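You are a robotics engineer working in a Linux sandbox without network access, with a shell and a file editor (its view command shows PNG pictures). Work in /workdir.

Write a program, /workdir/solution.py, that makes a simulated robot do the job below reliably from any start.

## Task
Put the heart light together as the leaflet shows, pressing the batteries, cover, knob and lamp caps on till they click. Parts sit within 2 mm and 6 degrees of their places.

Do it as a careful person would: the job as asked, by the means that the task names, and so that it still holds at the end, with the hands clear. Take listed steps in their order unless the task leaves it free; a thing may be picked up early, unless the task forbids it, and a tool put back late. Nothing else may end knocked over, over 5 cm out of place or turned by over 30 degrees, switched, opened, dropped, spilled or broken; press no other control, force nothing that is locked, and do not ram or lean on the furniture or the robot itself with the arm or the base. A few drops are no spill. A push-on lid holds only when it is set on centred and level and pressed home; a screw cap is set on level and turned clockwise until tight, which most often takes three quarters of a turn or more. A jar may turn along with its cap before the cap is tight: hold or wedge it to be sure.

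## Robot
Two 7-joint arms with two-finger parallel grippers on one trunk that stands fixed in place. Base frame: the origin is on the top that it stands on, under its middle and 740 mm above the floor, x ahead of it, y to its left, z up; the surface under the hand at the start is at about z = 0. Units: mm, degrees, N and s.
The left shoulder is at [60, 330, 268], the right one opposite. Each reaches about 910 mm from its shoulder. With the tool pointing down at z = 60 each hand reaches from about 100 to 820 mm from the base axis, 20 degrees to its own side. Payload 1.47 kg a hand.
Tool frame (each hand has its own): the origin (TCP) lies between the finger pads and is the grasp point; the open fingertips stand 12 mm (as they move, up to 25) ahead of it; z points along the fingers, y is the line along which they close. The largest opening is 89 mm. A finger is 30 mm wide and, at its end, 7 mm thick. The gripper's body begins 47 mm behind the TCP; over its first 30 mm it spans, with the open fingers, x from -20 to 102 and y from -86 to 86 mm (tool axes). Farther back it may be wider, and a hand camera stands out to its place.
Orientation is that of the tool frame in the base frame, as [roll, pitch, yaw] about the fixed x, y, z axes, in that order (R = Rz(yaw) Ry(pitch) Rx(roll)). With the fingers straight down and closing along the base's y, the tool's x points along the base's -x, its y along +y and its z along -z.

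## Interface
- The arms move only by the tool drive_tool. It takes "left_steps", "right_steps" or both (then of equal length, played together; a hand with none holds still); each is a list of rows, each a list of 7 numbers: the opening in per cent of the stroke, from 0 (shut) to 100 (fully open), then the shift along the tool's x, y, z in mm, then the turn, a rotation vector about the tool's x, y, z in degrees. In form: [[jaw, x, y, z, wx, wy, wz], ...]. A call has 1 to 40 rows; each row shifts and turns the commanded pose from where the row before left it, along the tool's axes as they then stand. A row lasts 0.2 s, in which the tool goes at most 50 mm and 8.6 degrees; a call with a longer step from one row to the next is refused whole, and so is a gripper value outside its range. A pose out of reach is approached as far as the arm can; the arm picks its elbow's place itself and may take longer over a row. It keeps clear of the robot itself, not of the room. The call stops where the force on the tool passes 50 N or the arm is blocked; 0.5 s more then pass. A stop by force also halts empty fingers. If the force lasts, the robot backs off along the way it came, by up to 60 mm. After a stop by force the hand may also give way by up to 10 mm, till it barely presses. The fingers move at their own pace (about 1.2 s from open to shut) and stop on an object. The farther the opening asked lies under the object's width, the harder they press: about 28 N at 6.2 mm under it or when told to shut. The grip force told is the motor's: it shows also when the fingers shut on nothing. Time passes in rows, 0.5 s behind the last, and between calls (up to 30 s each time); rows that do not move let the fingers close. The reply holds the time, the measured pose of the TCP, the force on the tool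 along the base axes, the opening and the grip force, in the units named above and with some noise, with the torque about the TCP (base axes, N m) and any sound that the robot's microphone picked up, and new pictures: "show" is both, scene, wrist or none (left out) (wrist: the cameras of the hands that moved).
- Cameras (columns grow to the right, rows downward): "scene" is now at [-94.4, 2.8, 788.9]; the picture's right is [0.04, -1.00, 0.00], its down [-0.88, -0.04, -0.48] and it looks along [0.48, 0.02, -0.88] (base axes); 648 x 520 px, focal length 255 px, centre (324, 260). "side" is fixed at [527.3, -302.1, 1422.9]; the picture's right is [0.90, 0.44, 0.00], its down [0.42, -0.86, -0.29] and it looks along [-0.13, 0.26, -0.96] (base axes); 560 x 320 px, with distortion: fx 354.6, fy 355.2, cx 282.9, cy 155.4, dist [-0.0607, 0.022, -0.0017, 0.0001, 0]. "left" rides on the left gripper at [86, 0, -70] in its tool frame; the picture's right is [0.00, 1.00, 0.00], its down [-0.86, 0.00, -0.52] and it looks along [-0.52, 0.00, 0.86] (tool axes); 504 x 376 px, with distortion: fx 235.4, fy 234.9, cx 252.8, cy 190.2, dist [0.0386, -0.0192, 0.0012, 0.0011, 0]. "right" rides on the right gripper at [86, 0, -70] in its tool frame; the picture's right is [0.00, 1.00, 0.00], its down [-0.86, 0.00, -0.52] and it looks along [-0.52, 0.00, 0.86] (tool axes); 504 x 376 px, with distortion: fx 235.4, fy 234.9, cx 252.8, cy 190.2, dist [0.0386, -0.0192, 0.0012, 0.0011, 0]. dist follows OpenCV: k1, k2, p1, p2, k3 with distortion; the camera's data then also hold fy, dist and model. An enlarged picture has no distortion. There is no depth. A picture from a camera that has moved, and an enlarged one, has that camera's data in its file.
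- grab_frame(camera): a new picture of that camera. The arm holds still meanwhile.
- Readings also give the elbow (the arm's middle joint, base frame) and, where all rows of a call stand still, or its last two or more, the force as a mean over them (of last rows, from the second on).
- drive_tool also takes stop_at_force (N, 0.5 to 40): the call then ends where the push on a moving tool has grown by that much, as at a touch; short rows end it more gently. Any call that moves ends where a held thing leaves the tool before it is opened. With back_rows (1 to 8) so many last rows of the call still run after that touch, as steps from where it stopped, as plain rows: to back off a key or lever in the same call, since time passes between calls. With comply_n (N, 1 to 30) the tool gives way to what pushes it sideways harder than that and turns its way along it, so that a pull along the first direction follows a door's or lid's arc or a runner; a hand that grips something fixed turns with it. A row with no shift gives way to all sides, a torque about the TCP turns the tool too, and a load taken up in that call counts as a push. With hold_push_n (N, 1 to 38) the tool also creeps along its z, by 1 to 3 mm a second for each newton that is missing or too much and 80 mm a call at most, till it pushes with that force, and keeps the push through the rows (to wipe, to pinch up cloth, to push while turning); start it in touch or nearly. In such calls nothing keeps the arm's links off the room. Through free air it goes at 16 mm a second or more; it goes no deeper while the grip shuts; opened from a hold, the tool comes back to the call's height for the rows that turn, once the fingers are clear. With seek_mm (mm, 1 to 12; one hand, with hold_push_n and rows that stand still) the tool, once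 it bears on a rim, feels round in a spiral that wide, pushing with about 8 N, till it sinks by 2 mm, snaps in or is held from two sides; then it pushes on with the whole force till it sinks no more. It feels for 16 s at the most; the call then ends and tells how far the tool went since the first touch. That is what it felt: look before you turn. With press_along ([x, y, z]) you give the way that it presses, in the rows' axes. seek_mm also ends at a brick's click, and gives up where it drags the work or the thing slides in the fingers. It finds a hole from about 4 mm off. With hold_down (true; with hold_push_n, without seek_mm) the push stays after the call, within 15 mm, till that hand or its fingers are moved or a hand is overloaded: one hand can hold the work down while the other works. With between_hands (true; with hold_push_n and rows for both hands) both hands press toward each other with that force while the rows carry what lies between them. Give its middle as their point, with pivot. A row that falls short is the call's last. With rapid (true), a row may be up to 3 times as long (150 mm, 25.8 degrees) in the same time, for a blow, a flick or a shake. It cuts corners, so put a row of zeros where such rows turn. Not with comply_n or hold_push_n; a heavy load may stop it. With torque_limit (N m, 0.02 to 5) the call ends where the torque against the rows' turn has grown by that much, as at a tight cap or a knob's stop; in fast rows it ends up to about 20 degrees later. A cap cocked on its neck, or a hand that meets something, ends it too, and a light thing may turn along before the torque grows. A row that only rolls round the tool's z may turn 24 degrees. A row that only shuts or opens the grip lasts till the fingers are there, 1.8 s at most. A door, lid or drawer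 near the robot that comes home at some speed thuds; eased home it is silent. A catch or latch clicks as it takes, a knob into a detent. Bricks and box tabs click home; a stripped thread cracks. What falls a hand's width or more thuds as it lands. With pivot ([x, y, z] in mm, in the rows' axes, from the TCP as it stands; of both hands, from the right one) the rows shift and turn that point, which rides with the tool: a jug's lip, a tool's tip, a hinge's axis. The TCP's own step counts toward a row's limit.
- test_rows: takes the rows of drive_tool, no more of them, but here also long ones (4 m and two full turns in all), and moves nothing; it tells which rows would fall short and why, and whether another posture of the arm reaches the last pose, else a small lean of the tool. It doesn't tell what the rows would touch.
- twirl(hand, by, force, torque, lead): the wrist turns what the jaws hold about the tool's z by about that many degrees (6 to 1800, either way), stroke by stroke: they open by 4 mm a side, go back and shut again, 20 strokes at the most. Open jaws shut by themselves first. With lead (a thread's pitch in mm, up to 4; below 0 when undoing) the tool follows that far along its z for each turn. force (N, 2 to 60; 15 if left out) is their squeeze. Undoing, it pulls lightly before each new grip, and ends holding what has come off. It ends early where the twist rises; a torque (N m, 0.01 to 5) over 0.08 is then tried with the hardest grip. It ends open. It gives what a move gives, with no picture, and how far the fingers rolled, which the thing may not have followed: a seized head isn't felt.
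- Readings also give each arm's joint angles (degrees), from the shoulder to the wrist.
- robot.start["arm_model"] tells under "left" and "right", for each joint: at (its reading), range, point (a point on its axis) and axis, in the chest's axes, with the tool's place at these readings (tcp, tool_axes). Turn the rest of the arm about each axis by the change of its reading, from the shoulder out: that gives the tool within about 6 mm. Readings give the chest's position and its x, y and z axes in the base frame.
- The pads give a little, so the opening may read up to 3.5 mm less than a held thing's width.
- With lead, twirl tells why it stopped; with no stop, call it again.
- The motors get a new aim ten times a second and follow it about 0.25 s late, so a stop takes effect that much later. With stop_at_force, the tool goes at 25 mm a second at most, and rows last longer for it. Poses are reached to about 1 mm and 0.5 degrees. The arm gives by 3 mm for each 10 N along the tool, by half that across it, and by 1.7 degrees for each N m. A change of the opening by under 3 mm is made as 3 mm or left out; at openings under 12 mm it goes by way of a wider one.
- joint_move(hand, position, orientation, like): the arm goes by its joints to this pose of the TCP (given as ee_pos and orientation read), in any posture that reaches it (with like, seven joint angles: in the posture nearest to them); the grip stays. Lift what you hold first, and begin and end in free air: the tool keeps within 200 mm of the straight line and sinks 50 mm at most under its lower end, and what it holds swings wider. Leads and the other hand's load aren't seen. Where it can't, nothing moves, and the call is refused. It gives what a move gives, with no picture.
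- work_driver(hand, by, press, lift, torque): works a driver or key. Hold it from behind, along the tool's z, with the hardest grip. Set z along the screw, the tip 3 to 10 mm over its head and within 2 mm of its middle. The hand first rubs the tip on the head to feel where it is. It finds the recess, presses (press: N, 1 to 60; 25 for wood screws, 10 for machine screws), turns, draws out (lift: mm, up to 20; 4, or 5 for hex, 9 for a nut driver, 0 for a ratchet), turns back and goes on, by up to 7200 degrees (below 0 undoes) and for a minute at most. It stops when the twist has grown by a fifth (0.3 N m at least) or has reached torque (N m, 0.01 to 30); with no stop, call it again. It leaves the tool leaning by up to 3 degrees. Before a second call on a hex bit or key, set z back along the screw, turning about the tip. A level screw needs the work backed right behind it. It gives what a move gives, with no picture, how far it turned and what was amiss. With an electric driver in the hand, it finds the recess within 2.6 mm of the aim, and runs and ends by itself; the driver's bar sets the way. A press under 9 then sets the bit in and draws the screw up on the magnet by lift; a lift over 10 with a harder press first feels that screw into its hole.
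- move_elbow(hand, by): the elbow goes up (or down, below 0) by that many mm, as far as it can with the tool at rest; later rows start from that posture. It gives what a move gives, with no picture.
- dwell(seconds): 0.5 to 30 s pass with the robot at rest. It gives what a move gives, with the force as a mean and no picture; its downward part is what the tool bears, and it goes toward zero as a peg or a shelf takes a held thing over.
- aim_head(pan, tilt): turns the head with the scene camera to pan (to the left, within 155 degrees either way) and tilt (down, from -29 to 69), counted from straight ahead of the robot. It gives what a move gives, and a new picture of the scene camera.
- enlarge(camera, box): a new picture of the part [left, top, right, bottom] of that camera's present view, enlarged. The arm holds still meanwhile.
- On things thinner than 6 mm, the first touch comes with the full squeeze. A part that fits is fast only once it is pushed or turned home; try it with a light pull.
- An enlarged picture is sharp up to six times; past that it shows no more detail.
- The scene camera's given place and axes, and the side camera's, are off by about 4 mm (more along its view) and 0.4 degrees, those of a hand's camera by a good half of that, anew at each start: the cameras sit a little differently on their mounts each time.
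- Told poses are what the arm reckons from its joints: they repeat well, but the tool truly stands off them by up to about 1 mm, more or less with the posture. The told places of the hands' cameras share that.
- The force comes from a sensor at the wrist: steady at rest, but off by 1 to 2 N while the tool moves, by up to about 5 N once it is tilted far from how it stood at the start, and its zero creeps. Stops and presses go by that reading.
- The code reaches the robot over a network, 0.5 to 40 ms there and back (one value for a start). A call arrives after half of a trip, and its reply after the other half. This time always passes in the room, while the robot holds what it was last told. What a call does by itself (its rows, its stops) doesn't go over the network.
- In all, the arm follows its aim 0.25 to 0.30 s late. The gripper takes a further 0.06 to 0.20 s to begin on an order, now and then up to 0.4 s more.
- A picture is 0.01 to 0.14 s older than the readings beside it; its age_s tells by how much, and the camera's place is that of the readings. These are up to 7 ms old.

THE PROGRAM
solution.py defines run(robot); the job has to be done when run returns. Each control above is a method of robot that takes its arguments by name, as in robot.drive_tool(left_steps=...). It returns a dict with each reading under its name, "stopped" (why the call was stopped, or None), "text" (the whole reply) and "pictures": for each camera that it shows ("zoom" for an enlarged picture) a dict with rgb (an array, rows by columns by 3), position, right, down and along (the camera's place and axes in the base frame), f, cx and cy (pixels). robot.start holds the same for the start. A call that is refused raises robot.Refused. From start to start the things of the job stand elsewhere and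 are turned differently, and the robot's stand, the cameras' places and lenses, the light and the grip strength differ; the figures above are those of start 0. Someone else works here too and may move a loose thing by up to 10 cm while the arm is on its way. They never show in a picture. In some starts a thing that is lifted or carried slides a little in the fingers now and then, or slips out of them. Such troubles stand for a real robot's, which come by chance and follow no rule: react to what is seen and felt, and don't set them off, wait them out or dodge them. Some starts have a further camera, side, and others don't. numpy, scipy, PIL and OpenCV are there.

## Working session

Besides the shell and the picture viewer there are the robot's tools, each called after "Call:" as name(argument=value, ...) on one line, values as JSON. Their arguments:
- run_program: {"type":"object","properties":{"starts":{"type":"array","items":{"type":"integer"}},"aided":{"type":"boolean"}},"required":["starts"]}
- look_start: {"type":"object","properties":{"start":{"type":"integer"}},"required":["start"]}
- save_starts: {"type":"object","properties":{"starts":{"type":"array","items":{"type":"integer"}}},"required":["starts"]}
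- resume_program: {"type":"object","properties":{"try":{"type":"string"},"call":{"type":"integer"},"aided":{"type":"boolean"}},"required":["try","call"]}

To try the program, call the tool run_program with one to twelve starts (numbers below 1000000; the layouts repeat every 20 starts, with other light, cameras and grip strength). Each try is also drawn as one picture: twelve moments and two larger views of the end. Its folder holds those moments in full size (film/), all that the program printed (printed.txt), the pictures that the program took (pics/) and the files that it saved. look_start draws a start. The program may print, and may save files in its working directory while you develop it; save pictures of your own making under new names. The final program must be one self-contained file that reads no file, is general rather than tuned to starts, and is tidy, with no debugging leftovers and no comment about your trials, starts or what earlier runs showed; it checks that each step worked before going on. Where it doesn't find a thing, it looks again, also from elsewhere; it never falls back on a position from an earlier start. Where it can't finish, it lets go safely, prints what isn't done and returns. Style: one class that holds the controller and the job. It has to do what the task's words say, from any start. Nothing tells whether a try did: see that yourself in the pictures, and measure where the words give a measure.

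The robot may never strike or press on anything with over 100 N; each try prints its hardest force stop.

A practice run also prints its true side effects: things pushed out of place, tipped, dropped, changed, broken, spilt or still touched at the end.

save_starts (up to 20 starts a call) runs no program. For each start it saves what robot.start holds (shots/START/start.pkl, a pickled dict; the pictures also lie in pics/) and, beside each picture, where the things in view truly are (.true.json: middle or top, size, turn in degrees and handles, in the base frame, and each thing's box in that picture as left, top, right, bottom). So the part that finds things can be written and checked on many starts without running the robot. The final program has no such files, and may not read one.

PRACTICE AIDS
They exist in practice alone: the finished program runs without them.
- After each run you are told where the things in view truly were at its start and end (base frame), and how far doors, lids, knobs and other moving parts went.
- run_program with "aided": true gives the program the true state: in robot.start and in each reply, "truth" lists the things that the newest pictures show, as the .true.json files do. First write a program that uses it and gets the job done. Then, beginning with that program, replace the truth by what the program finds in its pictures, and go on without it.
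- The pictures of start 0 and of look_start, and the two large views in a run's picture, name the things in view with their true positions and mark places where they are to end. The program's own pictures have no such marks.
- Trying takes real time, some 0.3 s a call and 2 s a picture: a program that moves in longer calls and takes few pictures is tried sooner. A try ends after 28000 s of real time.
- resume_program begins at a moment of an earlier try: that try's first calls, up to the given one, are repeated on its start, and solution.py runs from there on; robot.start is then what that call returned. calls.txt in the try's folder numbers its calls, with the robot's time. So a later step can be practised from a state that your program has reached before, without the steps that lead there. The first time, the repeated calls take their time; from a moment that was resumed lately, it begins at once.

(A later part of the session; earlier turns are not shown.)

```bash
cd /workdir && sed -n 1,520p main.py
```

```text
"""Puts the heart light together as its leaflet shows.

Parts are found by colour, measured by fitting their outlines to enlarged hand camera pictures,
measured again in the fingers right above their seats, set in by touch and pressed till they click.
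Lengths are in mm, angles in degrees, forces in N; a pose is a 4 x 4 matrix.
"""
import heapq
from functools import lru_cache
from itertools import product
from types import SimpleNamespace as Record

import cv2
import numpy as np
from numpy.linalg import inv, norm
from scipy.ndimage import distance_transform_edt, gaussian_filter1d, maximum_filter1d
from scipy.optimize import least_squares
from scipy.spatial.transform import Rotation


# ---------------------------------------------------------------- geometry

def turn(vector):
    return Rotation.from_rotvec(vector, degrees=True).as_matrix()


def turn_of(matrix):
    return Rotation.from_matrix(matrix[:3, :3]).as_rotvec(degrees=True)


def frame(place=(0, 0, 0), axes=np.eye(3)):
    pose = np.eye(4)
    pose[:3, :3], pose[:3, 3] = axes, place
    return pose


def spin(angle):
    return frame(axes=turn([0, 0, angle]))


def raised(pose, by):
    return frame((0, 0, by)) @ pose


def backed(tool, by):
    return tool @ frame((0, 0, -by))


def carry(pose, points):
    return np.asarray(points, float) @ pose[:3, :3].T + pose[:3, 3]


def unit(vectors):
    return vectors / np.maximum(norm(vectors, axis=-1, keepdims=True), 1e-9)


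def wrap(angle):
    return (angle + 180) % 360 - 180


def bearing(vector):
    return np.degrees(np.arctan2(vector[1], vector[0]))


def angle_between(a, b):
    return np.degrees(np.arctan2(norm(np.cross(a, b)), np.dot(a, b)))


def tilt(pose):
    return angle_between(pose[:3, 2], UP)


def distance(a, b):
    return norm(a[:3, 3] - b[:3, 3])


def twist(a, b):
    return norm(turn_of(inv(a) @ b))


def likeness(a, b):
    """1 for poses that are turned alike, falling to about a third at 20 degrees."""
    return np.exp(8 * (np.sum(a[:3, :3] * b[:3, :3]) - 3))


def on_table(pose):
    return frame((*pose[:2, 3], 0)) @ spin(bearing(pose[:3, 0]))


def between(a, b, share):
    return frame(a[:3, 3] + share * (b[:3, 3] - a[:3, 3]), a[:3, :3] @ turn(share * turn_of(inv(a) @ b)))


def axes_from(z, near_x):
    """Axes with that z, and x as near to near_x as can be."""
    y = unit(np.cross(z, np.asarray(near_x) + (1e-4, 2e-4, 3e-4)))
    return np.c_[np.cross(y, z), y, z]


def pointing_down(heading, pitch=0.0):
    """Tool axes with the camera's side toward heading; a positive pitch lowers the camera."""
    return turn([0, 0, heading]) @ turn([0, pitch, 0]) @ np.diag([1.0, -1.0, -1.0])


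def lathe(profile, at=(0, 0), sides=24):
    """Corners of a round body from its (radius, height) pairs."""
    a = np.arange(sides) * 2 * np.pi / sides
    return np.vstack([np.c_[at[0] + r * np.cos(a), at[1] + r * np.sin(a), np.full(sides, z)] for r, z in profile])


def lattice(xs, ys, zs):
    return np.array([[x, y, z] for x in xs for y in ys for z in zs], float)


def scaled(body, factor):
    return body.mean(0) + factor * (body - body.mean(0))


def rounded_block(xs, ys, zs, radius):
    corners = lattice(xs, ys, zs)
    outward = np.sign(corners - corners.mean(0))
    return np.vstack([corners + radius * outward * (way - 1) for way in unit(lattice((0, 1), (0, 1), (0, 1))[1:])])


def heart_line(offset):
    """The line that runs by offset outside the row of lamps, anticlockwise from the tip."""
    tip = np.radians(np.linspace(-90, -42, 3))
    start = offset * np.c_[np.cos(tip), np.sin(tip)] if offset > 0 else np.array([[0, -offset / 0.669]])
    end = np.degrees(np.arccos(-39.8 / (43.7 + offset))) if offset > 0 else 155
    arc = np.radians(np.linspace(-42, end, 20))
    lobe = (39.8, 31.6) + (43.6 + offset) * np.c_[np.cos(arc), np.sin(arc)]
    half = np.vstack([start + (0, -77.7), lobe] + ([(-0.4 * offset, 49.6 + 0.95 * offset)] if offset < 0 else []))
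    whole = np.vstack([half, half[:0:-1] * (-1, 1)])
    return np.c_[whole, np.zeros(len(whole))]


# ---------------------------------------------------------------- the kit
# The board's x points to the knob's side and its y to the heart's lobes; z = 0 is its underside.

def feature(colour, shapes, solid=True):
    """Something with an outline to look for: convex bodies, or flat loops with the material on their left."""
    return Record(colour=colour, shapes=shapes, solid=solid)


def hold(place, heading, width, roll=0, cost=0.0, swivels=True):
    """A way to hold a part: the pads close along its y. If it swivels, the fingers may come at any angle."""
    pose = frame(place, turn([0, 0, heading]) @ turn([roll, 0, 0]))
    return Record(pose=pose, width=width, cost=cost, swivels=swivels)


def small_part(form, colour, bodies, holds, **sizes):
    corners = np.vstack(bodies)
    return Record(form=form, colour=colour, bodies=bodies, outline=feature(colour, bodies), holds=holds,
                  foot=-corners[:, 2].min(), top=corners[:, 2].max(), radius=norm(corners, axis=1).max(), **sizes)


def round_part(colour, profile, waist, width):
    body = lathe(profile)
    holds = [hold((0, 0, waist), heading, width) for heading in range(0, 360, 15)]
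    holds += [hold((0, 0, 0), 0, np.ptp(body[:, 2]), roll, cost=40) for roll in (90, -90)]
    return small_part('round', colour, [body], holds, depths=(4, 1.5), entry=10, caught=5, release=0)


def battery():
    """Its nub is at +x."""
    body = lathe([(4.75, -21.55), (5.2, -21.05), (5.2, 21.05), (4.75, 21.55)])[:, [2, 0, 1]]
    holds = [hold((0, 0, 0), heading, 10.5, roll, abs(roll)) for heading in (0, 180) for roll in (0, 9, -9, 16, -16)]
    holds += [hold((0.5, 0, 0), heading, 44, cost=70, swivels=False) for heading in (90, 270)]
    return small_part('battery', 'orange', [body], holds, depths=(3, 1.8), entry=10, caught=7.5, release=5)


def battery_cover():
    box = np.vstack([lattice((-x, x), (-y, y), (-10, 9)) for x, y in ((29.3, 24.5), (27.5, 26.3))])
    handle = lathe([(8, 9), (8, 18.5), (6.5, 20)])
    holds = [hold((0, 0, 15), heading, 16, swivels=False) for heading in range(0, 360, 15)]
    holds += [hold((0, 0, 0), heading, 58.6 if heading % 180 else 52.6, cost=30) for heading in range(0, 360, 90)]
    return small_part('cover', 'pink', [box, handle], holds, depths=(4,), entry=14, caught=6, release=0)


def card_heart(colour, width):
    holes = [lathe([(4.9, 0)], lamp, 8)[::-1] for lamp in LAMPS]
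    outline = feature(colour, [heart_line(width / 2), heart_line(-width / 2)[::-1]] + holes, solid=False)
    discs = [lathe([(width / 2, -5), (width / 2, 0)], point, 12) for point in heart_line(0)[::2]]
    holds = [hold((side * x, y, 0), heading - side * 42, width, cost=-0.1 * y, swivels=False)
             for x, y in ((60.9, -10), (42, -31), (20, -55.5)) for side in (1, -1) for heading in (90, 270)]
    return Record(form='heart', colour=colour, bodies=[np.vstack(pair) for pair in zip(discs, discs[1:] + discs)],
                  outline=outline, holds=holds, foot=5, top=0, radius=95 + width / 2,
                  depths=(6, 3.5), entry=20, caught=11, release=3)


UP = np.array([0.0, 0.0, 1.0])
MAT_TOP, BOARD_TOP, CLOTH_TOP = 6.0, 22.0, 70.0
HALF_OF_LAMPS = [(35.8, -37.94, 'white'), (71.6, 1.8, 'yellow'), (78.54, 51.55, 'white'), (39.77, 75.41, 'yellow')]
LAMPS = {(0, -77.7): 'red', (0, 49.57): 'red', **{(s * x, y): c for s in (1, -1) for x, y, c in HALF_OF_LAMPS}}
BULBS = [lathe([(4, 22), (4, 37), (2.9, 40), (1.4, 42)], lamp, 12) for lamp in LAMPS]
SLAB = rounded_block((-115, 115), (-105, 105), (0, BOARD_TOP), 4.5)
HOLDER = [rounded_block((-26, 26), (-17.3, 28.7), (22, 25), 0.6),
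          rounded_block((-26, -23), (-17.3, 28.7), (24, 35), 0.7),
          rounded_block((23, 26), (-17.3, 28.7), (24, 35), 0.7)]
SHAFT = [lathe([(8.05, 24)], sides=6)[:, [1, 0, 2]] + (88, -77.8, 0), lathe([(3, 24), (3, 32), (1.8, 34)], (88, -77.8))]
CAP_PROFILE = [(10.4, -10), (10.4, 1), (9.3, 5.3), (6.4, 8.6), (2.5, 10)]
LEAFLET = np.vstack([lattice((-6, 150), (-220, 220), (0,)), lattice((135, 150), (-220, 220), (280,))])

# depths: how far the fingertips reach past the place that they hold, at best and at least. The other three are
# heights above the part's seat: where it first meets the board's fittings (entry), where it can no longer fall
# off (caught), and the lowest that the fingers can bring it (release).
KINDS = {'battery': battery(), 'red heart': card_heart('red', 34), 'silver heart': card_heart('white', 24),
         'cover': battery_cover(), 'knob': round_part('black', [(10.85, -8), (10.85, 4), (9.35, 8)], 0, 22),
         **{colour + ' cap': round_part(colour, CAP_PROFILE, -2, 21) for colour in ('red', 'white', 'yellow')}}

# The leaflet's steps in their order: each part with its seat on the board.
STEPS = [('battery', (-0.4, 18.7, 30.6)), ('battery', (-0.4, -7.3, 30.6)),
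         ('red heart', (0, 0, 27)), ('silver heart', (0, 0, 32)), ('cover', (0, 5.7, 32)), ('knob', (88, -77.8, 32.7))]
STEPS += [(colour + ' cap', (*lamp, 42.7))
          for colour in ('red', 'white', 'yellow') for lamp in LAMPS if LAMPS[lamp] == colour]


def bodies_of(name, pose):
    return [carry(pose, body) for body in KINDS[name].bodies]


def lowest(name, pose):
    return np.vstack(bodies_of(name, pose))[:, 2].min()


def settled(name, pose, up=UP):
    """The same part, turned about its axis of symmetry till its y is level."""
    form = KINDS[name].form
    if form == 'round':
        return frame(pose[:3, 3], axes_from(pose[:3, 2], up))
    if form == 'battery':
        return frame(pose[:3, 3], axes_from(unit(up - pose[:3, 0] * (up @ pose[:3, 0])), pose[:3, 0]))
    return pose


def ways_to_lie(name):
    """Turns from which to start when it isn't known how a part stands."""
    form = KINDS[name].form
    angles = []
    if form == 'round':
        angles = [(0, 0, 0), (0, 180, 0), *product([0], [22], range(0, 360, 90))]
        angles += [*product([0], [95], range(0, 360, 30)), *product([0], [135], range(0, 360, 45))]
    if form == 'cover':
        angles = [(0, 0, heading) for heading in range(0, 180, 15)]
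        angles += [(*side, heading) for side in ((90, 0), (0, 90)) for heading in range(0, 360, 20)]
    return [frame(axes=Rotation.from_euler('xyz', triple, degrees=True).as_matrix()) for triple in angles]


# ---------------------------------------------------------------- the robot's shape

SIDES = {'left': 1, 'right': -1}
SHOULDERS = {hand: np.array([60.0, 330.0 * side, 268.0]) for hand, side in SIDES.items()}
COLUMNS = np.array([(60, 330), (60, -330), (0, 0)], float)  # the arms' bases and the head's mast
PLINTHS = [lathe([(radius, 70)], column) for radius, column in zip((74, 74, 55), COLUMNS)]
FULL_OPENING = 88.8
PARKING = (40, 380, 350)  # an idle hand's swing outward, distance from its shoulder and height


def fingertip(opening):
    """How far the fingertips stand ahead of the TCP."""
    return np.sqrt(55 ** 2 - ((opening - 18) / 2) ** 2) - 30


def finger_bodies(opening):
    """Convex bodies that hold all that the hand camera sees of the fingers."""
    tip, pad = fingertip(opening), opening / 2
    one = [lattice((-15.5, 15.5), (pad + 0.2, pad + 7.5), (tip - 42, tip + 2)),
           lattice((-10, 10), (pad + 5, pad + 14.5), (tip - 42, tip - 5)),
           np.vstack([lattice((-20, 20), (pad - 1, pad + 19), (tip - 37,)),
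                      lattice((-20, 20), (min(pad - 1, 12), pad + 55), (tip - 66,))])]
    return one + [body * (1, -1, 1) for body in one]


@lru_cache
def hand_points(*openings):
    """Points on the hand's skin as it passes through these openings."""
    half = [lattice((-30, 0, 30), (0, 25, 52), (-47,)), lattice((-38, 0, 38), (0, 52), (-110, -170)),
            lattice((-62,), (0, 20), (-80, -120)), lathe([(48, -240)], sides=8)]
    half += [lattice((x,), (0, 16), (z,)) for x, z in ((75, -75), (86, -68), (98, -61), (105, -73), (112, -85))]
    for opening in openings:
        tip, pad = fingertip(opening), opening / 2
        half += [lattice(np.linspace(-15, 15, 9), pad + np.array([0.5, 3.7, 7]), (tip,)),
                 lattice((-15, 15), (pad, pad + 7), tip - np.array([5, 10, 20, 35])),
                 lattice((-9, -3, 3, 9), (pad + 10, pad + 13.5), (tip - 6,))]
        half += [lattice((-14, 0, 14), (pad + out,), (tip - back,)) for out, back in ((18, 38), (30, 52), (44, 66))]
    points = np.vstack(half)
    return np.vstack([points, points * (1, -1, 1)])


def posture(hand, tool):
    """A quick estimate of how the arm stands for this pose of the tool.

    The wrist's angle is the camera's heading counted from the way the forearm points; its stop lies at 180.
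    """
    along = tool[:3, 2]
    lean = unit(np.cross(along, UP)) * angle_between(along, -UP)
    flange = tool[:3, 3] - 247 * along - SHOULDERS[hand]
    stretch = norm(flange - 76 * unit(flange - along * (flange @ along)))
    forearm = bearing(flange) - 20 * SIDES[hand]
    wrist = wrap(bearing(turn(-lean) @ tool[:3, 0]) - forearm)
    others = [column - SHOULDERS[hand][:2] for column in COLUMNS if column[1] != SHOULDERS[hand][1]]
    crowding = 240 - norm(flange[:2] - others, axis=1).min()
    strain = 0.3 * norm(lean) + 0.03 * abs(wrist) + 0.3 * max(abs(wrist) - 125, 0) + 0.5 * max(crowding, 0)
    strain += 0.02 * abs(stretch - 380) + 0.2 * max(stretch - 570, 0)
    strain += (0.4 + abs(wrist) / 150) * max(160 - stretch, 0) + 1.5 * max(135 - stretch, 0)
    return Record(lean=lean, heading=forearm + wrist, strain=strain, possible=100 < stretch < 635 and abs(wrist) < 160)


def strain_to_right(pose):
    """How hard it is to come at a part that lies on its side from its top's end, so as to stand it up."""
    tools = [frame(pose[:3, 3], pointing_down(bearing(pitch * pose[:3, 2]), pitch)) for pitch in (34, -40)]
    return min(posture(hand, tool).strain for hand in SIDES for tool in tools)


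def lookout(hand, outward, radius, height):
    """The hand upright with a straight wrist, and the arm swung outward by that angle."""
    swing = spin(SIDES[hand] * outward)
    return frame((*SHOULDERS[hand][:2], height)) @ swing @ frame((radius, 0, 0), pointing_down(0))


def clearance(heights, pose, points):
    placed = carry(pose, points)
    return (placed[:, 2] - heights[map_cells(placed)]).min()


def tightness(roomy, bare, pose, points):
    """What it costs to bring the hand this near to things, given their heights with and without a margin."""
    if clearance(roomy, pose, points) > 0.5:
        return 0.0
    gap = clearance(bare, pose, points)
    return 45 + 25 * max(0.3 - gap, 0) if gap > -2.5 else np.inf


def grasps_of(part):
    """For each way that the hand can face a part: its pose centred on it, and the grasps like that with their costs.

    A grasp is direct if the fingers run along the part's axis, as they must to seat it.
    """
    kind = KINDS[part.name]
    for way in kind.holds:
        place = part.pose @ way.pose
        slope = abs(90 - angle_between(place[:3, 1], UP))
        plumb = np.degrees(np.arctan2(place[2, 0], place[2, 2]))
        leans = [0] if abs(plumb) < 45 else []
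        if way.swivels:
            leans += [plumb + pitch for pitch in (0, 10, 18, 26, 34, -15, -25, -35, -45, -55) if abs(plumb + pitch) > 6]
        for lean in leans if slope < 32 else ():
            centred = place @ frame(axes=pointing_down(0, lean))
            skew = angle_between(-centred[:3, 2], settled(part.name, part.pose, -centred[:3, 2])[:3, 2])
            grasps = []
            for shift, depth, room in product((0, 4, -4, 8, -8, 11, -11), kind.depths, (16, 7, 4)):
                cost = way.cost + 0.4 * slope + (40 + 0.8 * skew) * (skew > 3)
                cost += 0.2 * shift ** 2 + 4 * (kind.depths[0] - depth) + 300 / room ** 2
                grasps.append(Record(tool=centred @ frame((shift, 0, depth - fingertip(way.width))), centred=centred,
                                     width=way.width, opening=way.width + room, direct=skew <= 3, cost=cost))
            yield centred, grasps


def as_held(part, tool, width):
    """A part as the load of a hand at that pose."""
    return Record(name=part.name, grip=inv(tool) @ settled(part.name, part.pose, -tool[:3, 2]), width=width)


# ---------------------------------------------------------------- pictures

def pixels(view, points):
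    local = (np.asarray(points, float) - view.pose[:3, 3]) @ view.pose[:3, :3]
    return view.centre + view.f * local[..., :2] / np.maximum(local[..., 2:], 1.0)


def distance_ahead(view, points):
    return (np.asarray(points, float) - view.pose[:3, 3]) @ view.pose[:3, 2]


def sight(view, spots):
    flat = (np.asarray(spots, float) - view.centre) / view.f
    return np.concatenate([flat, np.ones_like(flat[..., :1])], -1) @ view.pose[:3, :3].T


def seen_at_height(view, points, height):
    """Where the lines of sight through these points cross that height."""
    eye = view.pose[:3, 3]
    rays = np.asarray(points, float) - eye
    return eye + rays * (height - eye[2]) / np.minimum(rays[..., 2:], -0.1 * norm(rays, axis=-1, keepdims=True))


def colours_at(view, spots):
    return cv2.remap(view.rgb, np.float32(spots), None, cv2.INTER_LINEAR, borderMode=cv2.BORDER_REPLICATE)


def hull_order(spots):
    return cv2.convexHull(np.float32(spots), clockwise=True, returnPoints=False).ravel()


def covered(spots, corners, margin):
    """Which spots lie within margin of the corners' convex hull."""
    if np.any(spots.min(0) > corners.max(0) + margin) or np.any(spots.max(0) < corners.min(0) - margin):
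        return np.zeros(len(spots), bool)
    hull = corners[hull_order(corners)]
    outward = unit(np.roll(hull, -1, 0) - hull)[:, ::-1] * (-1, 1)
    return (spots @ outward.T - (hull * outward).sum(1)).max(1) < margin


def visible(view, points):
    spots, ahead = pixels(view, points), distance_ahead(view, points)
    keep = np.all((spots > 4) & (spots < np.array(view.rgb.shape[1::-1]) - 5), 1) & (ahead > 20)
    for body in view.screens:
        if keep.any():
            keep &= ~(covered(spots, pixels(view, body), 2.0) & (ahead > distance_ahead(view, body).min()))
    return keep


def disc(radius):
    return np.uint8(np.hypot(*np.mgrid[-radius:radius + 1, -radius:radius + 1]) <= radius + 0.45)


def opened(mask, radius):
    return cv2.morphologyEx(np.uint8(mask), cv2.MORPH_OPEN, disc(radius)) > 0


def closed(mask, radius):
    return cv2.morphologyEx(np.uint8(mask), cv2.MORPH_CLOSE, disc(radius)) > 0


def blobs(mask, least):
    """The (row, column) cells of each patch of at least that many cells."""
    count, labels, stats, _ = cv2.connectedComponentsWithStats(np.uint8(mask))
    return [np.argwhere(labels == k) for k in range(1, count) if stats[k, cv2.CC_STAT_AREA] >= least]


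def colour_masks(rgb):
    hue, saturation, value = cv2.split(cv2.cvtColor(rgb, cv2.COLOR_RGB2HSV))
    red, green, blue = cv2.split(rgb)
    cool = (np.maximum(green, blue) - red) / (value + 5)
    bluish = (cool > 0.25) & (hue > 190) & (hue < 260)
    return {'red': ((hue > 345) | (hue < 11)) & (saturation > 0.35),
            'orange': (hue >= 11) & (hue < 35) & (saturation > 0.35),
            'yellow': (hue >= 35) & (hue < 68) & (saturation > 0.36),
            'pink': (hue > 295) & (hue <= 345) & (saturation > 0.17),
            'grey': (saturation < 0.3) & ~((hue > 110) & (hue < 190) & (saturation > 0.16)),
            'table': (cool > 0.16) & (hue > 110) & (hue <= 190),
            'mat': bluish & (hue < 222.5) & (cool > 0.3),
            'navy': bluish & (hue >= 222.5)}


def mask_name(colour):
    return 'grey' if colour in ('white', 'black') else colour


def tint(colour, rgb):
    """A measure that is higher on a thing of that colour than on whatever lies round it."""
    red, green, blue = rgb[..., 0], rgb[..., 1], rgb[..., 2]
    if colour == 'red':
        return red - green
    if colour == 'pink':
        return 200 * (red - green) / (red + green + 30)
    if colour in ('yellow', 'orange'):
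        return 0.7 * (red - blue)
    if colour == 'white':
        return 1.5 * red - 0.8 * np.maximum(green, blue) - 2 * np.maximum(red - green - 10, 0)
    if colour == 'black':
        return 1.5 * red - 2 * np.maximum(green, blue)
    return 1.2 * red + 0.5 * blue - 1.8 * green


def sample_loop(loop, spots, spacing):
    """Evenly spaced points of a closed line, and its outward normals in the picture."""
    sides = np.roll(spots, -1, 0) - spots
    lengths = norm(sides, axis=1) + 1e-9
    ends = np.cumsum(lengths)
    count = int(np.clip(ends[-1] / spacing, 12, 400))
    at = (np.arange(count) + 0.5) * ends[-1] / count
    side = np.searchsorted(ends, at)
    share = 1 - (ends[side] - at) / lengths[side]
    points = loop[side] + share[:, None] * (np.roll(loop, -1, 0) - loop)[side]
    return points, (sides[side] / lengths[side, None])[:, ::-1] * (-1, 1)


def contour(view, pose, outline):
    """The points of a thing that make its visible outline in this view, and the outline's normals."""
    spacing = max(4.0, view.f / max(distance_ahead(view, pose[:3, 3]), 60))
    drawn = [pixels(view, carry(pose, shape)) for shape in outline.shapes]
    points, normals = [], []
    for shape, spots in zip(outline.shapes, drawn):
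        order = hull_order(spots) if outline.solid else slice(None)
        found, outward = sample_loop(shape[order], spots[order], spacing)
        keep = np.ones(len(found), bool)
        if outline.solid:
            at = pixels(view, carry(pose, found))
            for other in drawn:
                if other is not spots:
                    keep &= ~covered(at, other, 0.5)
        points.append(found[keep])
        normals.append(outward[keep])
    points, normals = np.vstack(points), np.vstack(normals)
    keep = visible(view, carry(pose, points))
    return points[keep], normals[keep]


def match_edges(view, pose, outline, reach):
    """Finds the picture's edges within reach of the outline; each gives a plane that its point must lie in."""
    points, normals = contour(view, pose, outline)
    if not len(points):
        return None
    placed = carry(pose, points)
    spots, scale = pixels(view, placed), view.f / distance_ahead(view, placed)
    span = np.maximum(reach * scale, 2.0)[:, None]
    step = np.maximum(span[:, 0] / 14, 0.5)
    offsets = step[:, None] * np.arange(-18, 19)
    along = normals[:, ::-1] * (1, -1)
    grid = spots[:, None] + offsets[..., None] * normals[:, None]
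    profile = np.mean([colours_at(view, grid + aside * along[:, None]) for aside in (-1.3, 0, 1.3)], 0)
    fall = -gaussian_filter1d(tint(outline.colour, profile), 1.4, axis=1, order=1)
    if reach <= 1.5:
        change = norm(gaussian_filter1d(profile, 1.4, axis=1, order=1), axis=2)
        fall = np.maximum(np.minimum(fall + 0.5 * change, 4 * fall), 0.25 * change)
    peak = (fall >= np.roll(fall, 1, 1)) & (fall > np.roll(fall, -1, 1)) & (abs(offsets) <= span)
    score = np.where(peak, fall * (1 - 0.5 * (offsets / span) ** 2), 0)
    rows, best = np.arange(len(points)), np.clip(score.argmax(1), 1, 35)
    before, top, after = (fall[rows, best + k] for k in (-1, 0, 1))
    fraction = np.clip(0.5 * (after - before) / np.maximum(2 * top - before - after, 1e-6), -1, 1)
```

```bash
cd /workdir && sed -n 520,960p main.py
```

```text
    fraction = np.clip(0.5 * (after - before) / np.maximum(2 * top - before - after, 1e-6), -1, 1)
    edge = spots + (offsets[rows, best] + step * fraction)[:, None] * normals
    planes = unit(np.cross(sight(view, edge), sight(view, edge + along)))
    return dict(points=points, planes=planes, levels=planes @ view.pose[:3, 3],
                trust=np.clip((score[rows, best] - 0.7) / 2, 0, 1), noise=np.hypot(0.13, 0.35 / scale))


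def misses(edges, pose):
    return (carry(pose, edges.points) * edges.planes).sum(1) - edges.levels


def fit(views, outlines, guess, slack, reaches=(4, 2, 1, 0.6), axes=np.eye(3)):
    """Moves a thing from guess till its outlines lie on the pictures' edges.

    slack is how far it may be expected to shift along, and turn about, the given axes.
    The result's score is the share of the outline that found its edge.
    """
    pose, edges = guess, None
    pull = np.kron(np.eye(2), axes.T) / np.asarray(slack, float)[:, None]
    for reach in reaches:
        found = [match_edges(view, pose, outline, reach) for view in views for outline in outlines]
        found = [match for match in found if match]
        if not found:
            return Record(pose=guess, score=0.0, edges=None)
        edges = Record(**{key: np.concatenate([match[key] for match in found]) for key in found[0]})
        for leniency in (0.6, 0.4, 0.25, 0.15):
            miss = misses(edges, pose)
            spread = np.maximum(leniency * reach, 1.5 * edges.noise)
            weight = edges.trust / np.sqrt(1 + (miss / spread) ** 4) / (2 * spread)
            slopes = np.c_[edges.planes, np.radians(np.cross(edges.points @ pose[:3, :3].T, edges.planes))]
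            away = np.r_[pose[:3, 3] - guess[:3, 3], turn_of(pose[:3, :3] @ guess[:3, :3].T)]
            move = np.linalg.lstsq(np.vstack([slopes * weight[:, None], pull]),
                                   -np.r_[miss * weight, pull @ away], rcond=None)[0]
            pose = frame(pose[:3, 3] + move[:3], turn(move[3:]) @ pose[:3, :3])
    score = np.mean(edges.trust / (1 + (misses(edges, pose) / (2 * edges.noise)) ** 4))
    return Record(pose=pose, score=float(score) * min(1, len(edges.trust) / 20), edges=edges)


def best_of(fits, enough=2.0):
    best = Record(pose=None, score=0.0, edges=None)
    for result in fits:
        if result.score > best.score:
            best = result
        if best.score >= enough:
            break
    return best


def fit_part(name, guess, views):
    """The pose of a loose part that lies near guess, whichever way up."""
    outlines, step = [KINDS[name].outline], min(0.2 * KINDS[name].radius, 8)
    centred = max((frame(step * shift) @ guess for shift in lattice(range(-3, 4), range(-3, 4), (0,))),
                  key=lambda pose: colour_share(name, pose, views[-1]) - 0.05 * distance(pose, guess) / step)
    rough = fit(views, outlines, centred, (6, 6, 3, 2, 2, 8), (7, 4, 2)).pose
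    ground = max(lowest(name, guess), 0)
    guesses = [frame(seen_at_height(views[0], rough[:3, 3], ground + lift - lowest(name, way)), way[:3, :3])
               for lift in (0, 8, 16) for way in ways_to_lie(name)] + [rough, centred]
    reaches = (8, 4, 2, 1, 0.6) if name == 'cover' else (4, 2, 1, 0.6)
    found = best_of((fit(views, outlines, pose, (4, 4, 3, 10, 10, 10), reaches) for pose in guesses), 0.9)
    if found.score and len(views) > 1:
        rolled_on = fit(views[-1:], outlines, found.pose, (4, 4, 0.3, 5, 5, 10))
        found = rolled_on if rolled_on.score > found.score + 0.15 else found
    if found.score and KINDS[name].form == 'round' and tilt(found.pose) < 6:
        upright = fit(views, outlines, frame(found.pose[:3, 3]), (2, 2, 2, 0.01, 0.01, 0.01), (1, 0.6))
        found.pose = frame(upright.pose[:3, 3])
    if found.score and name == 'cover' and abs(found.pose[2, 2]) > 0.6:
        upright, upturned = sorted((found.pose, found.pose @ frame(-UP, turn([180, 0, 0]))), key=tilt)
        handle = fit(views, [feature('pink', KINDS[name].bodies[1:])], upright, (1, 1, 0.3, 0.1, 0.1, 0.1), (1.5, 1))
        found.pose = upright if handle.score > 0.1 else upturned
    return found


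def colour_share(name, pose, view):
    """How much of the place where a part is taken to be shows its colour; up to half of it may be hidden."""
    points = np.vstack([scaled(body, factor) for body in bodies_of(name, pose) for factor in (0.4, 0.6, 0.8)])
    seen = visible(view, points)
    coloured = colour_masks(colours_at(view, pixels(view, points)[None]))[mask_name(KINDS[name].colour)][0]
    return np.mean(seen & coloured) / max(seen.mean(), 0.5)


def grounded(name, pose):
    """A part that seems to reach a little way into the table, a mat or the board, set on top of it."""
    foot = lowest(name, pose)
    sunk = [level - foot for level in (0, MAT_TOP, BOARD_TOP) if 0 < level - foot < (2.5 if level else 9)]
    return raised(pose, sum(sunk))


# ---------------------------------------------------------------- the table as a map of 1 mm cells

MAP_CORNER, MAP_SHAPE = np.array([-100, -850]), (850, 1700)

# Each small part's patch in a top view: colour, part, radius of its core, least and greatest width and length.
PATCHES = [('red', 'red cap', 6, (14, 28), (16, 30)), ('yellow', 'yellow cap', 6, (14, 28), (16, 30)),
           ('grey', None, 6, (14, 28), (16, 32)), ('orange', 'battery', 3, (6, 16), (30, 54)),
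           ('pink', 'cover', 12, (24, 75), (45, 80))]


def map_cells(points):
    cells = np.clip(np.rint(np.asarray(points)[..., :2] - MAP_CORNER), 0, np.array(MAP_SHAPE) - 1).astype(int)
    return cells[..., 0], cells[..., 1]


def draw(image, corner, bodies, value):
    """Fills convex bodies, seen from above, into a map that begins at corner."""
    for body in bodies:
        corners = np.int32(np.rint(16 * (body[:, :2] - corner)))[:, ::-1].copy()
        cv2.fillConvexPoly(image, cv2.convexHull(corners), float(value), shift=4)
    return image


def pile_up(ground, bodies):
    """A map of the ground's height with these bodies on it."""
    tops = np.zeros(MAP_SHAPE, np.float32)
    for body in sorted(bodies, key=lambda body: body[:, 2].max()):
        draw(tops, MAP_CORNER, [body], body[:, 2].max())
    return np.maximum(ground, tops)


def top_view(view, height):
    """The picture redrawn on the map's cells, as if all that it shows lay at that height."""
    rows, columns = view.rgb.shape[:2]
    rim = view.pose[:3, 3] + sight(view, lattice((0, columns), (0, rows), (0,))[:, :2])
    xs, ys = map_cells(seen_at_height(view, rim, height))
    window = np.s_[xs.min():xs.max() + 1, ys.min():ys.max() + 1]
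    places = np.moveaxis(np.mgrid[window], 0, -1) + MAP_CORNER
    points = np.dstack([places, np.full(places.shape[:2], height)])
    spots = np.float32(np.clip(pixels(view, points), -9, 2000))
    clear = np.zeros((rows, columns), np.uint8)
    clear[3:-3, 3:-3] = 1
    draw(clear, (0, 0), [pixels(view, body)[:, ::-1] for body in view.screens], 0)
    seen = cv2.remap(cv2.erode(clear, disc(2)), spots, None, cv2.INTER_NEAREST) > 0
    seen &= unit(view.pose[:3, 3] - points)[..., 2] > 0.5
    rgb = cv2.GaussianBlur(colours_at(view, spots), (0, 0), 0.7)
    masks = {name: mask & seen for name, mask in colour_masks(rgb).items()}
    return Record(view=view, height=height, window=window, corner=places[0, 0], seen=seen, rgb=rgb, masks=masks)


def search_shape(top, colour, inside, outside, angles, count):
    """The poses at which that colour best fills the bodies inside and leaves the bodies outside free."""
    small = cv2.resize(np.pad(np.float32(top.masks[colour] - 0.5 * top.seen), 300),
                       None, fx=1 / 3, fy=1 / 3, interpolation=cv2.INTER_AREA)
    half = int(norm(np.vstack(outside)[:, :2], axis=1).max() / 3) + 1
    found = []
    for angle in angles:
        pattern = np.zeros((2 * half + 1, 2 * half + 1), np.float32)
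        for bodies, value in ((outside, -1), (inside, 1)):
            draw(pattern, (-half, -half), [carry(spin(angle), body) / 3 for body in bodies], value)
        _, score, _, at = cv2.minMaxLoc(cv2.matchTemplate(small, pattern, cv2.TM_CCORR))
        place = top.corner + 3 * (np.array(at[::-1]) + half) + 1 - 300
        found.append((score, frame((*place, top.height)) @ spin(angle)))
    peaks = [entry for k, entry in enumerate(found) if entry[0] >= max(found[k - 1][0], found[(k + 1) % len(found)][0])]
    return [pose for _, pose in sorted(peaks, key=lambda entry: -entry[0])[:count]]


def hidden_by(top, bodies, margin):
    """The cells of a top view that show these bodies."""
    shadows = [seen_at_height(top.view, body, top.height) for body in bodies]
    return cv2.dilate(draw(np.zeros(top.seen.shape, np.uint8), top.corner, shadows, 1), disc(margin)) > 0


def spot_leaflet(view):
    """The middle of the leaflet's foot: a pale strip with the table before and beside it."""
    strip = [lattice((0, 12), (-205, 205), (0,))]
    table = [lattice((-14, 0), (-270, 270), (0,))] + [lattice((0, 40), (s * 235, s * 280), (0,)) for s in (1, -1)]
    return search_shape(top_view(view, 0), 'grey', strip, table, range(-30, 31, 2), 1)[0]


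def spot_heart(view, name, heights):
    kind = KINDS[name]
    rim, colour = [scaled(body, 1.7) for body in kind.bodies], mask_name(kind.colour)
    guesses = (guess for height in heights
               for guess in search_shape(top_view(view, height), colour, kind.bodies, rim, range(0, 360, 10), 3))
    return best_of((fit([view], [kind.outline], guess, (9, 9, 4, 3, 3, 9), (9, 6, 4, 2, 1)) for guess in guesses), 0.6)


def spot_small_parts(top):
    """Patches of a small part's colour and size that lie on the table, a mat or the board."""
    ground = top.masks['table'] | top.masks['mat'] | top.masks['navy']
    for colour, name, core, widths, lengths in PATCHES:
        for cells in blobs(opened(closed(top.masks[colour], 2), core), 100):
            middle, sides, angle = cv2.minAreaRect(np.float32(cells))
            place = np.r_[top.corner + middle, top.height]
            slant = 1 / unit(top.view.pose[:3, 3] - place)[2]
            if not (widths[0] < min(sides) < widths[1] * slant and lengths[0] < max(sides) < lengths[1] * slant):
                continue
            rim = cv2.ellipse2Poly(np.int32(middle), np.int32(np.array(sides) * 0.6 + 7), int(angle), 0, 360, 6)
            rim = tuple(np.clip(rim, 0, np.array(ground.shape) - 1).T)
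            surrounded = (ground | top.board)[rim].mean()
            if surrounded < 0.3:
                continue
            red, _, blue = top.rgb[tuple(cells.T)].mean(0)
            pale = ground[rim].any() and red > 1.05 * np.median(top.rgb[rim][ground[rim], 1])
            doubt = 0.4 * (surrounded < 0.85) + 0.5 * (colour == 'grey' and red > 1.03 * blue)
            yield Record(name=name or ('white cap' if pale else 'knob'), doubt=doubt,
                         pose=frame(place) @ spin(angle + 90 * (sides[1] > sides[0])))


def nub_ahead(views, pose):
    """Above zero if a battery's metal nub is seen at its +x end or missed at the other; else below zero."""
    votes = 0.0
    for view, end in product(views, (1, -1)):
        facing = unit(view.pose[:3, 3] - carry(pose, (22 * end, 0, 0))) @ pose[:3, 0] * end
        nub = carry(pose, lattice((22 * end,), np.linspace(-1.8, 1.8, 9), np.linspace(-1.8, 1.8, 9)))
        if facing > 0.2 and visible(view, nub).all():
            red, _, blue = colours_at(view, pixels(view, nub)[None])[0].T
            votes += end * facing * (min(np.mean(blue > 0.62 * red), 0.3) - 0.15)
    return votes


def reconcile(views, sightings):
    """How a hand camera sits off its told place, and where the board is, so that its sightings of the board agree."""
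    def corrected(change):
        board = on_table(sightings[0].pose) @ frame((*change[6:8], 0)) @ spin(change[8])
        return frame(change[:3], turn(change[3:6])), board

    def faults(change):
        trim, board = corrected(change)
        off = [misses(seen.edges, view.pose @ inv(view.pose @ trim) @ board) * seen.edges.trust / seen.edges.noise
               / (1 + (misses(seen.edges, seen.pose) / (2 * seen.edges.noise)) ** 4)
               for view, seen in zip(views, sightings)]
        return np.concatenate(off + [3 * change / (3, 3, 3, 0.3, 0.3, 0.3, 30, 30, 10)])

    solution = least_squares(faults, np.zeros(9))
    trim, board = corrected(solution.x)
    return Record(trim=trim, board=board, agreed=np.std(solution.fun) < 1.8 and norm(trim[:3, 3]) < 12)


# ---------------------------------------------------------------- the controller and the job

class HeartLight:
    """Works with one hand at a time while the other is parked. A move that goes wrong raises RuntimeError."""

    def __init__(self, robot):
        self.robot = robot
        self.reading = robot.start
        self.hand = 'left'
        self.aims = {hand: self.tool(hand) for hand in SIDES}
        self.openings = dict.fromkeys(SIDES, FULL_OPENING)
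        self.cameras = {name: self.camera_data(name) for name in ('scene', *SIDES)}
        self.ground = np.full(MAP_SHAPE, MAT_TOP, np.float32)
        self.board = self.leaflet = self.held = None
        self.walls, self.loose, self.fitted, self.false_leads, self.tried_grasps = [], [], [], [], []
        self.strays = set()  # the kinds of which a part may have fallen on the board
        self.clicked = False

    # ------------------------------------------------------------ the job

    def assemble(self):
        try:
            self.survey()
            for name, seat in STEPS:
                self.do_step(name, seat)
            print('The heart light is put together.')
        except (RuntimeError, self.robot.Refused) as trouble:
            print(f'Stopped: {trouble}. Not fitted:', ', '.join(name for name, _ in STEPS[len(self.fitted):]))
        for last_move in (self.let_go, self.park):
            try:
                last_move()
            except (RuntimeError, self.robot.Refused) as trouble:
                print(f'The hand is not cleared away: {trouble}.')

    def do_step(self, name, seat):
        self.tried_grasps, troubled = [], False
        for _ in range(40):
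            try:
                if troubled:
                    self.let_go()
                    self.look_round(name)
                if self.mount(self.find(name, seat), seat):
                    self.fitted.append((name, seat))
                    return
                troubled = False
            except (RuntimeError, self.robot.Refused) as trouble:
                print(f'{name}: {trouble}; looking again.')
                troubled = True
        raise RuntimeError(f'the {name} could not be fitted')

    def survey(self):
        for hand in SIDES:
            self.hand = hand
            self.unfold()
        view = self.look('scene', lattice((50, 600), (-600, 600), (0,)))
        self.leaflet = spot_leaflet(view)
        self.find_board_from_head()
        across = frame((self.leaflet[0, 3], self.board[1, 3], 0))
        self.walls = [carry(across, lattice((170, 600), (-999, 999), (300,)))]
        self.walls += [carry(across, lattice((-999, 600), (700 * side, 999 * side), (300,))) for side in (1, -1)]
        self.walls += [carry(self.leaflet, lattice((z / 1.9 - 15, 170), (-225, 225), (z,))) for z in range(10, 290, 10)]
        self.scan_table()
        for hand in ('right', 'left'):
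            self.use(hand)
            self.calibrate()

    def find(self, name, seat):
        """The likeliest loose part of that kind; if none is known, looks from one place after another."""
        target = self.board @ frame(seat)
        for _ in self.search(name):
            parts = [part for part in self.loose if part.name == name and self.doubt(part) < 1.5]
            if parts:
                return min(parts, key=lambda part: (self.doubt(part), distance(part.pose, target)))
        self.false_leads = []
        self.strays.add(name)
        raise RuntimeError('it is nowhere to be seen')

    def doubt(self, part):
        failures = [lead for lead in self.false_leads if lead.name == part.name and distance(lead.pose, part.pose) < 20]
        return part.doubt + len(failures)

    def search(self, name):
        """Yields at once, and then after each new look."""
        yield
        for hand in sorted(SIDES, key=lambda other: other != self.hand):
            self.use(hand)
            places = [lookout(hand, *place, 210) for place in ((0, 310), (50, 320), (10, 480), (-50, 310))]
            for tool in places + self.board_lookouts():
                if self.try_travel([self.above_all(tool)]):
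                    self.take_stock(self.look(hand), name)
                    yield
        self.park()
        self.scan_table()
        yield

    def mount(self, part, seat):
        """Tells whether the part is now on its seat; if not, it lies ready to be taken another way."""
        if not self.pick(part, seat):
            self.false_leads.append(part)
            return distance(part.pose, self.board @ frame(seat)) < 2
        if self.set_in(seat):
            return True
        self.set_aside()
        return False

    def pick(self, part, seat):
        """Measures a part from two sides and takes it; tells whether it came up with a light pull."""
        views = [self.first_look(part, seat)]
        while True:
            self.measure_part(part, views)
            grasp = self.choose_grasp(part, seat, leeway=4 if len(views) == 1 else 0)
            ready = backed(grasp.tool, 40)
            self.openings[self.hand] = grasp.opening
            if len(views) > 1 and distance(ready, self.aim) < 12 and twist(ready, self.aim) < 20:
                break
            self.travel(ready)
            if len(views) > 3:
                break
            views.append(self.look_at(part.name, part.pose))
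        self.tried_grasps.append(grasp)
        if self.feel([backed(grasp.tool, 26)], 6, 5):
            self.feel([grasp.tool], 5, 2.5)
        if distance(self.tool(), grasp.tool) > 3:
            raise RuntimeError('the fingers met something on their way down')
        self.grip(grasp.width - 3.5 if KINDS[part.name].form == 'heart' else 0)
        if abs(self.reading[self.hand + '_gripper_width'] - grasp.width) > 2:
            self.grip(grasp.opening)
            raise RuntimeError('the fingers did not close on it')
        self.held = as_held(part, self.tool(), grasp.width)
        self.forget(part)
        self.loose = [other for other in self.loose if not self.over_board(other.pose)]
        if not self.feel([raised(self.aim, 10)], 6, 3):
            self.release()
            return False
        self.rise()
        return True

    def first_look(self, part, seat):
        """Takes stock round a part, from beside the way that the hand will come, and returns a close view of it."""
        grasp = self.choose_grasp(part, seat, leeway=35)
        self.openings[self.hand] = grasp.opening
        over = backed(grasp.tool, 130 if KINDS[part.name].form == 'heart' else 75)
        tools = sorted((over @ spin(angle) for angle in (55, -55)), key=lambda tool: posture(self.hand, tool).strain)
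        tools += [over @ frame(shift) for shift in ((0, 65, 0), (0, -65, 0), (45, 0, 0), (0, 0, 0), (0, 0, 35))]
        if not self.try_travel(map(self.above_all, tools)):
            self.false_leads.append(part)
            raise RuntimeError('the hand cannot get over it')
        self.take_stock(self.look(self.hand), part.name)
        for other in self.loose:
            if other.name == part.name and 4 < distance(other.pose, part.pose) < 1.4 * KINDS[part.name].radius:
                part.pose = other.pose
        self.forget(part)
        self.loose.append(part)
        return self.look_at(part.name, part.pose)

    def set_in(self, seat):
        """Fits the held part and checks it; returns False if it first has to be taken another way."""
        name, kind = self.held.name, KINDS[self.held.name]
        for nudge in ((0, 0), (0, 0), (1, 0), (-1, 0), (0, 1), (0, -1)):
            goal = self.line_up(seat)
            if goal is None:
                return False
            goal, self.clicked = goal @ frame((*nudge, 0)), False
            if self.feel([raised(goal, kind.entry + 4)], 5, 5):
                self.feel([raised(goal, kind.release - 6)], 9, 1)
            if self.tool()[2, 3] - goal[2, 3] < kind.caught:
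                break
            self.rise()
        else:
            return False
        part = self.release()
        if kind.form == 'heart':
            self.bed_heart(part, seat)
        elif not self.clicked:
            self.press_home(name, seat)
        self.forget(part)
        return True

    def line_up(self, seat):
        """Measures the board and the held part right above the seat; returns the hand's pose for it, if any."""
        for arrived in (False, True, True, True, True):
            goals = (self.seat_poses(self.hand, self.held, seat, self.heights())
                     or self.seat_poses(self.hand, self.held, seat, self.heights(bare=True) - 2))
            near = [goal for goal in goals if norm(goal[:2, 3] - self.aim[:2, 3]) < 8 and twist(goal, self.aim) < 9]
            if arrived and near:
                return near[0]
            if not any(self.try_travel([self.above_all(goal)], [goal]) for goal in goals[:8]):
                return None
            self.measure_board()
            self.measure_held()
        return None

    def press_home(self, name, seat):
        """Presses on a part's top with the shut fingertips till it clicks."""
        kind = KINDS[name]
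        goal = frame(carry(self.board, seat) + (kind.top + fingertip(0)) * UP, pointing_down(bearing(self.aim[:3, 0])))
        self.move([raised(goal, kind.caught + 3)], 10)
        self.grip(0)
        for _ in range(2):
            at_rest = self.force()
            if not self.feel([raised(goal, -5)], 3, 1):
                self.bear_down(at_rest)
            self.move([raised(goal, 12)], 10)
            if self.clicked:
                return
        raise RuntimeError('it did not click')

    def bear_down(self, at_rest):
        """From a touch, pushes harder and harder till there is a click, and eases off again.

        The arm flexes outward under the load, which would cock the part; it is led so that the push stays straight.
        """
        start = self.aim
        inward = unit((SHOULDERS[self.hand] - start[:3, 3]) * (1, 1, 0))
```

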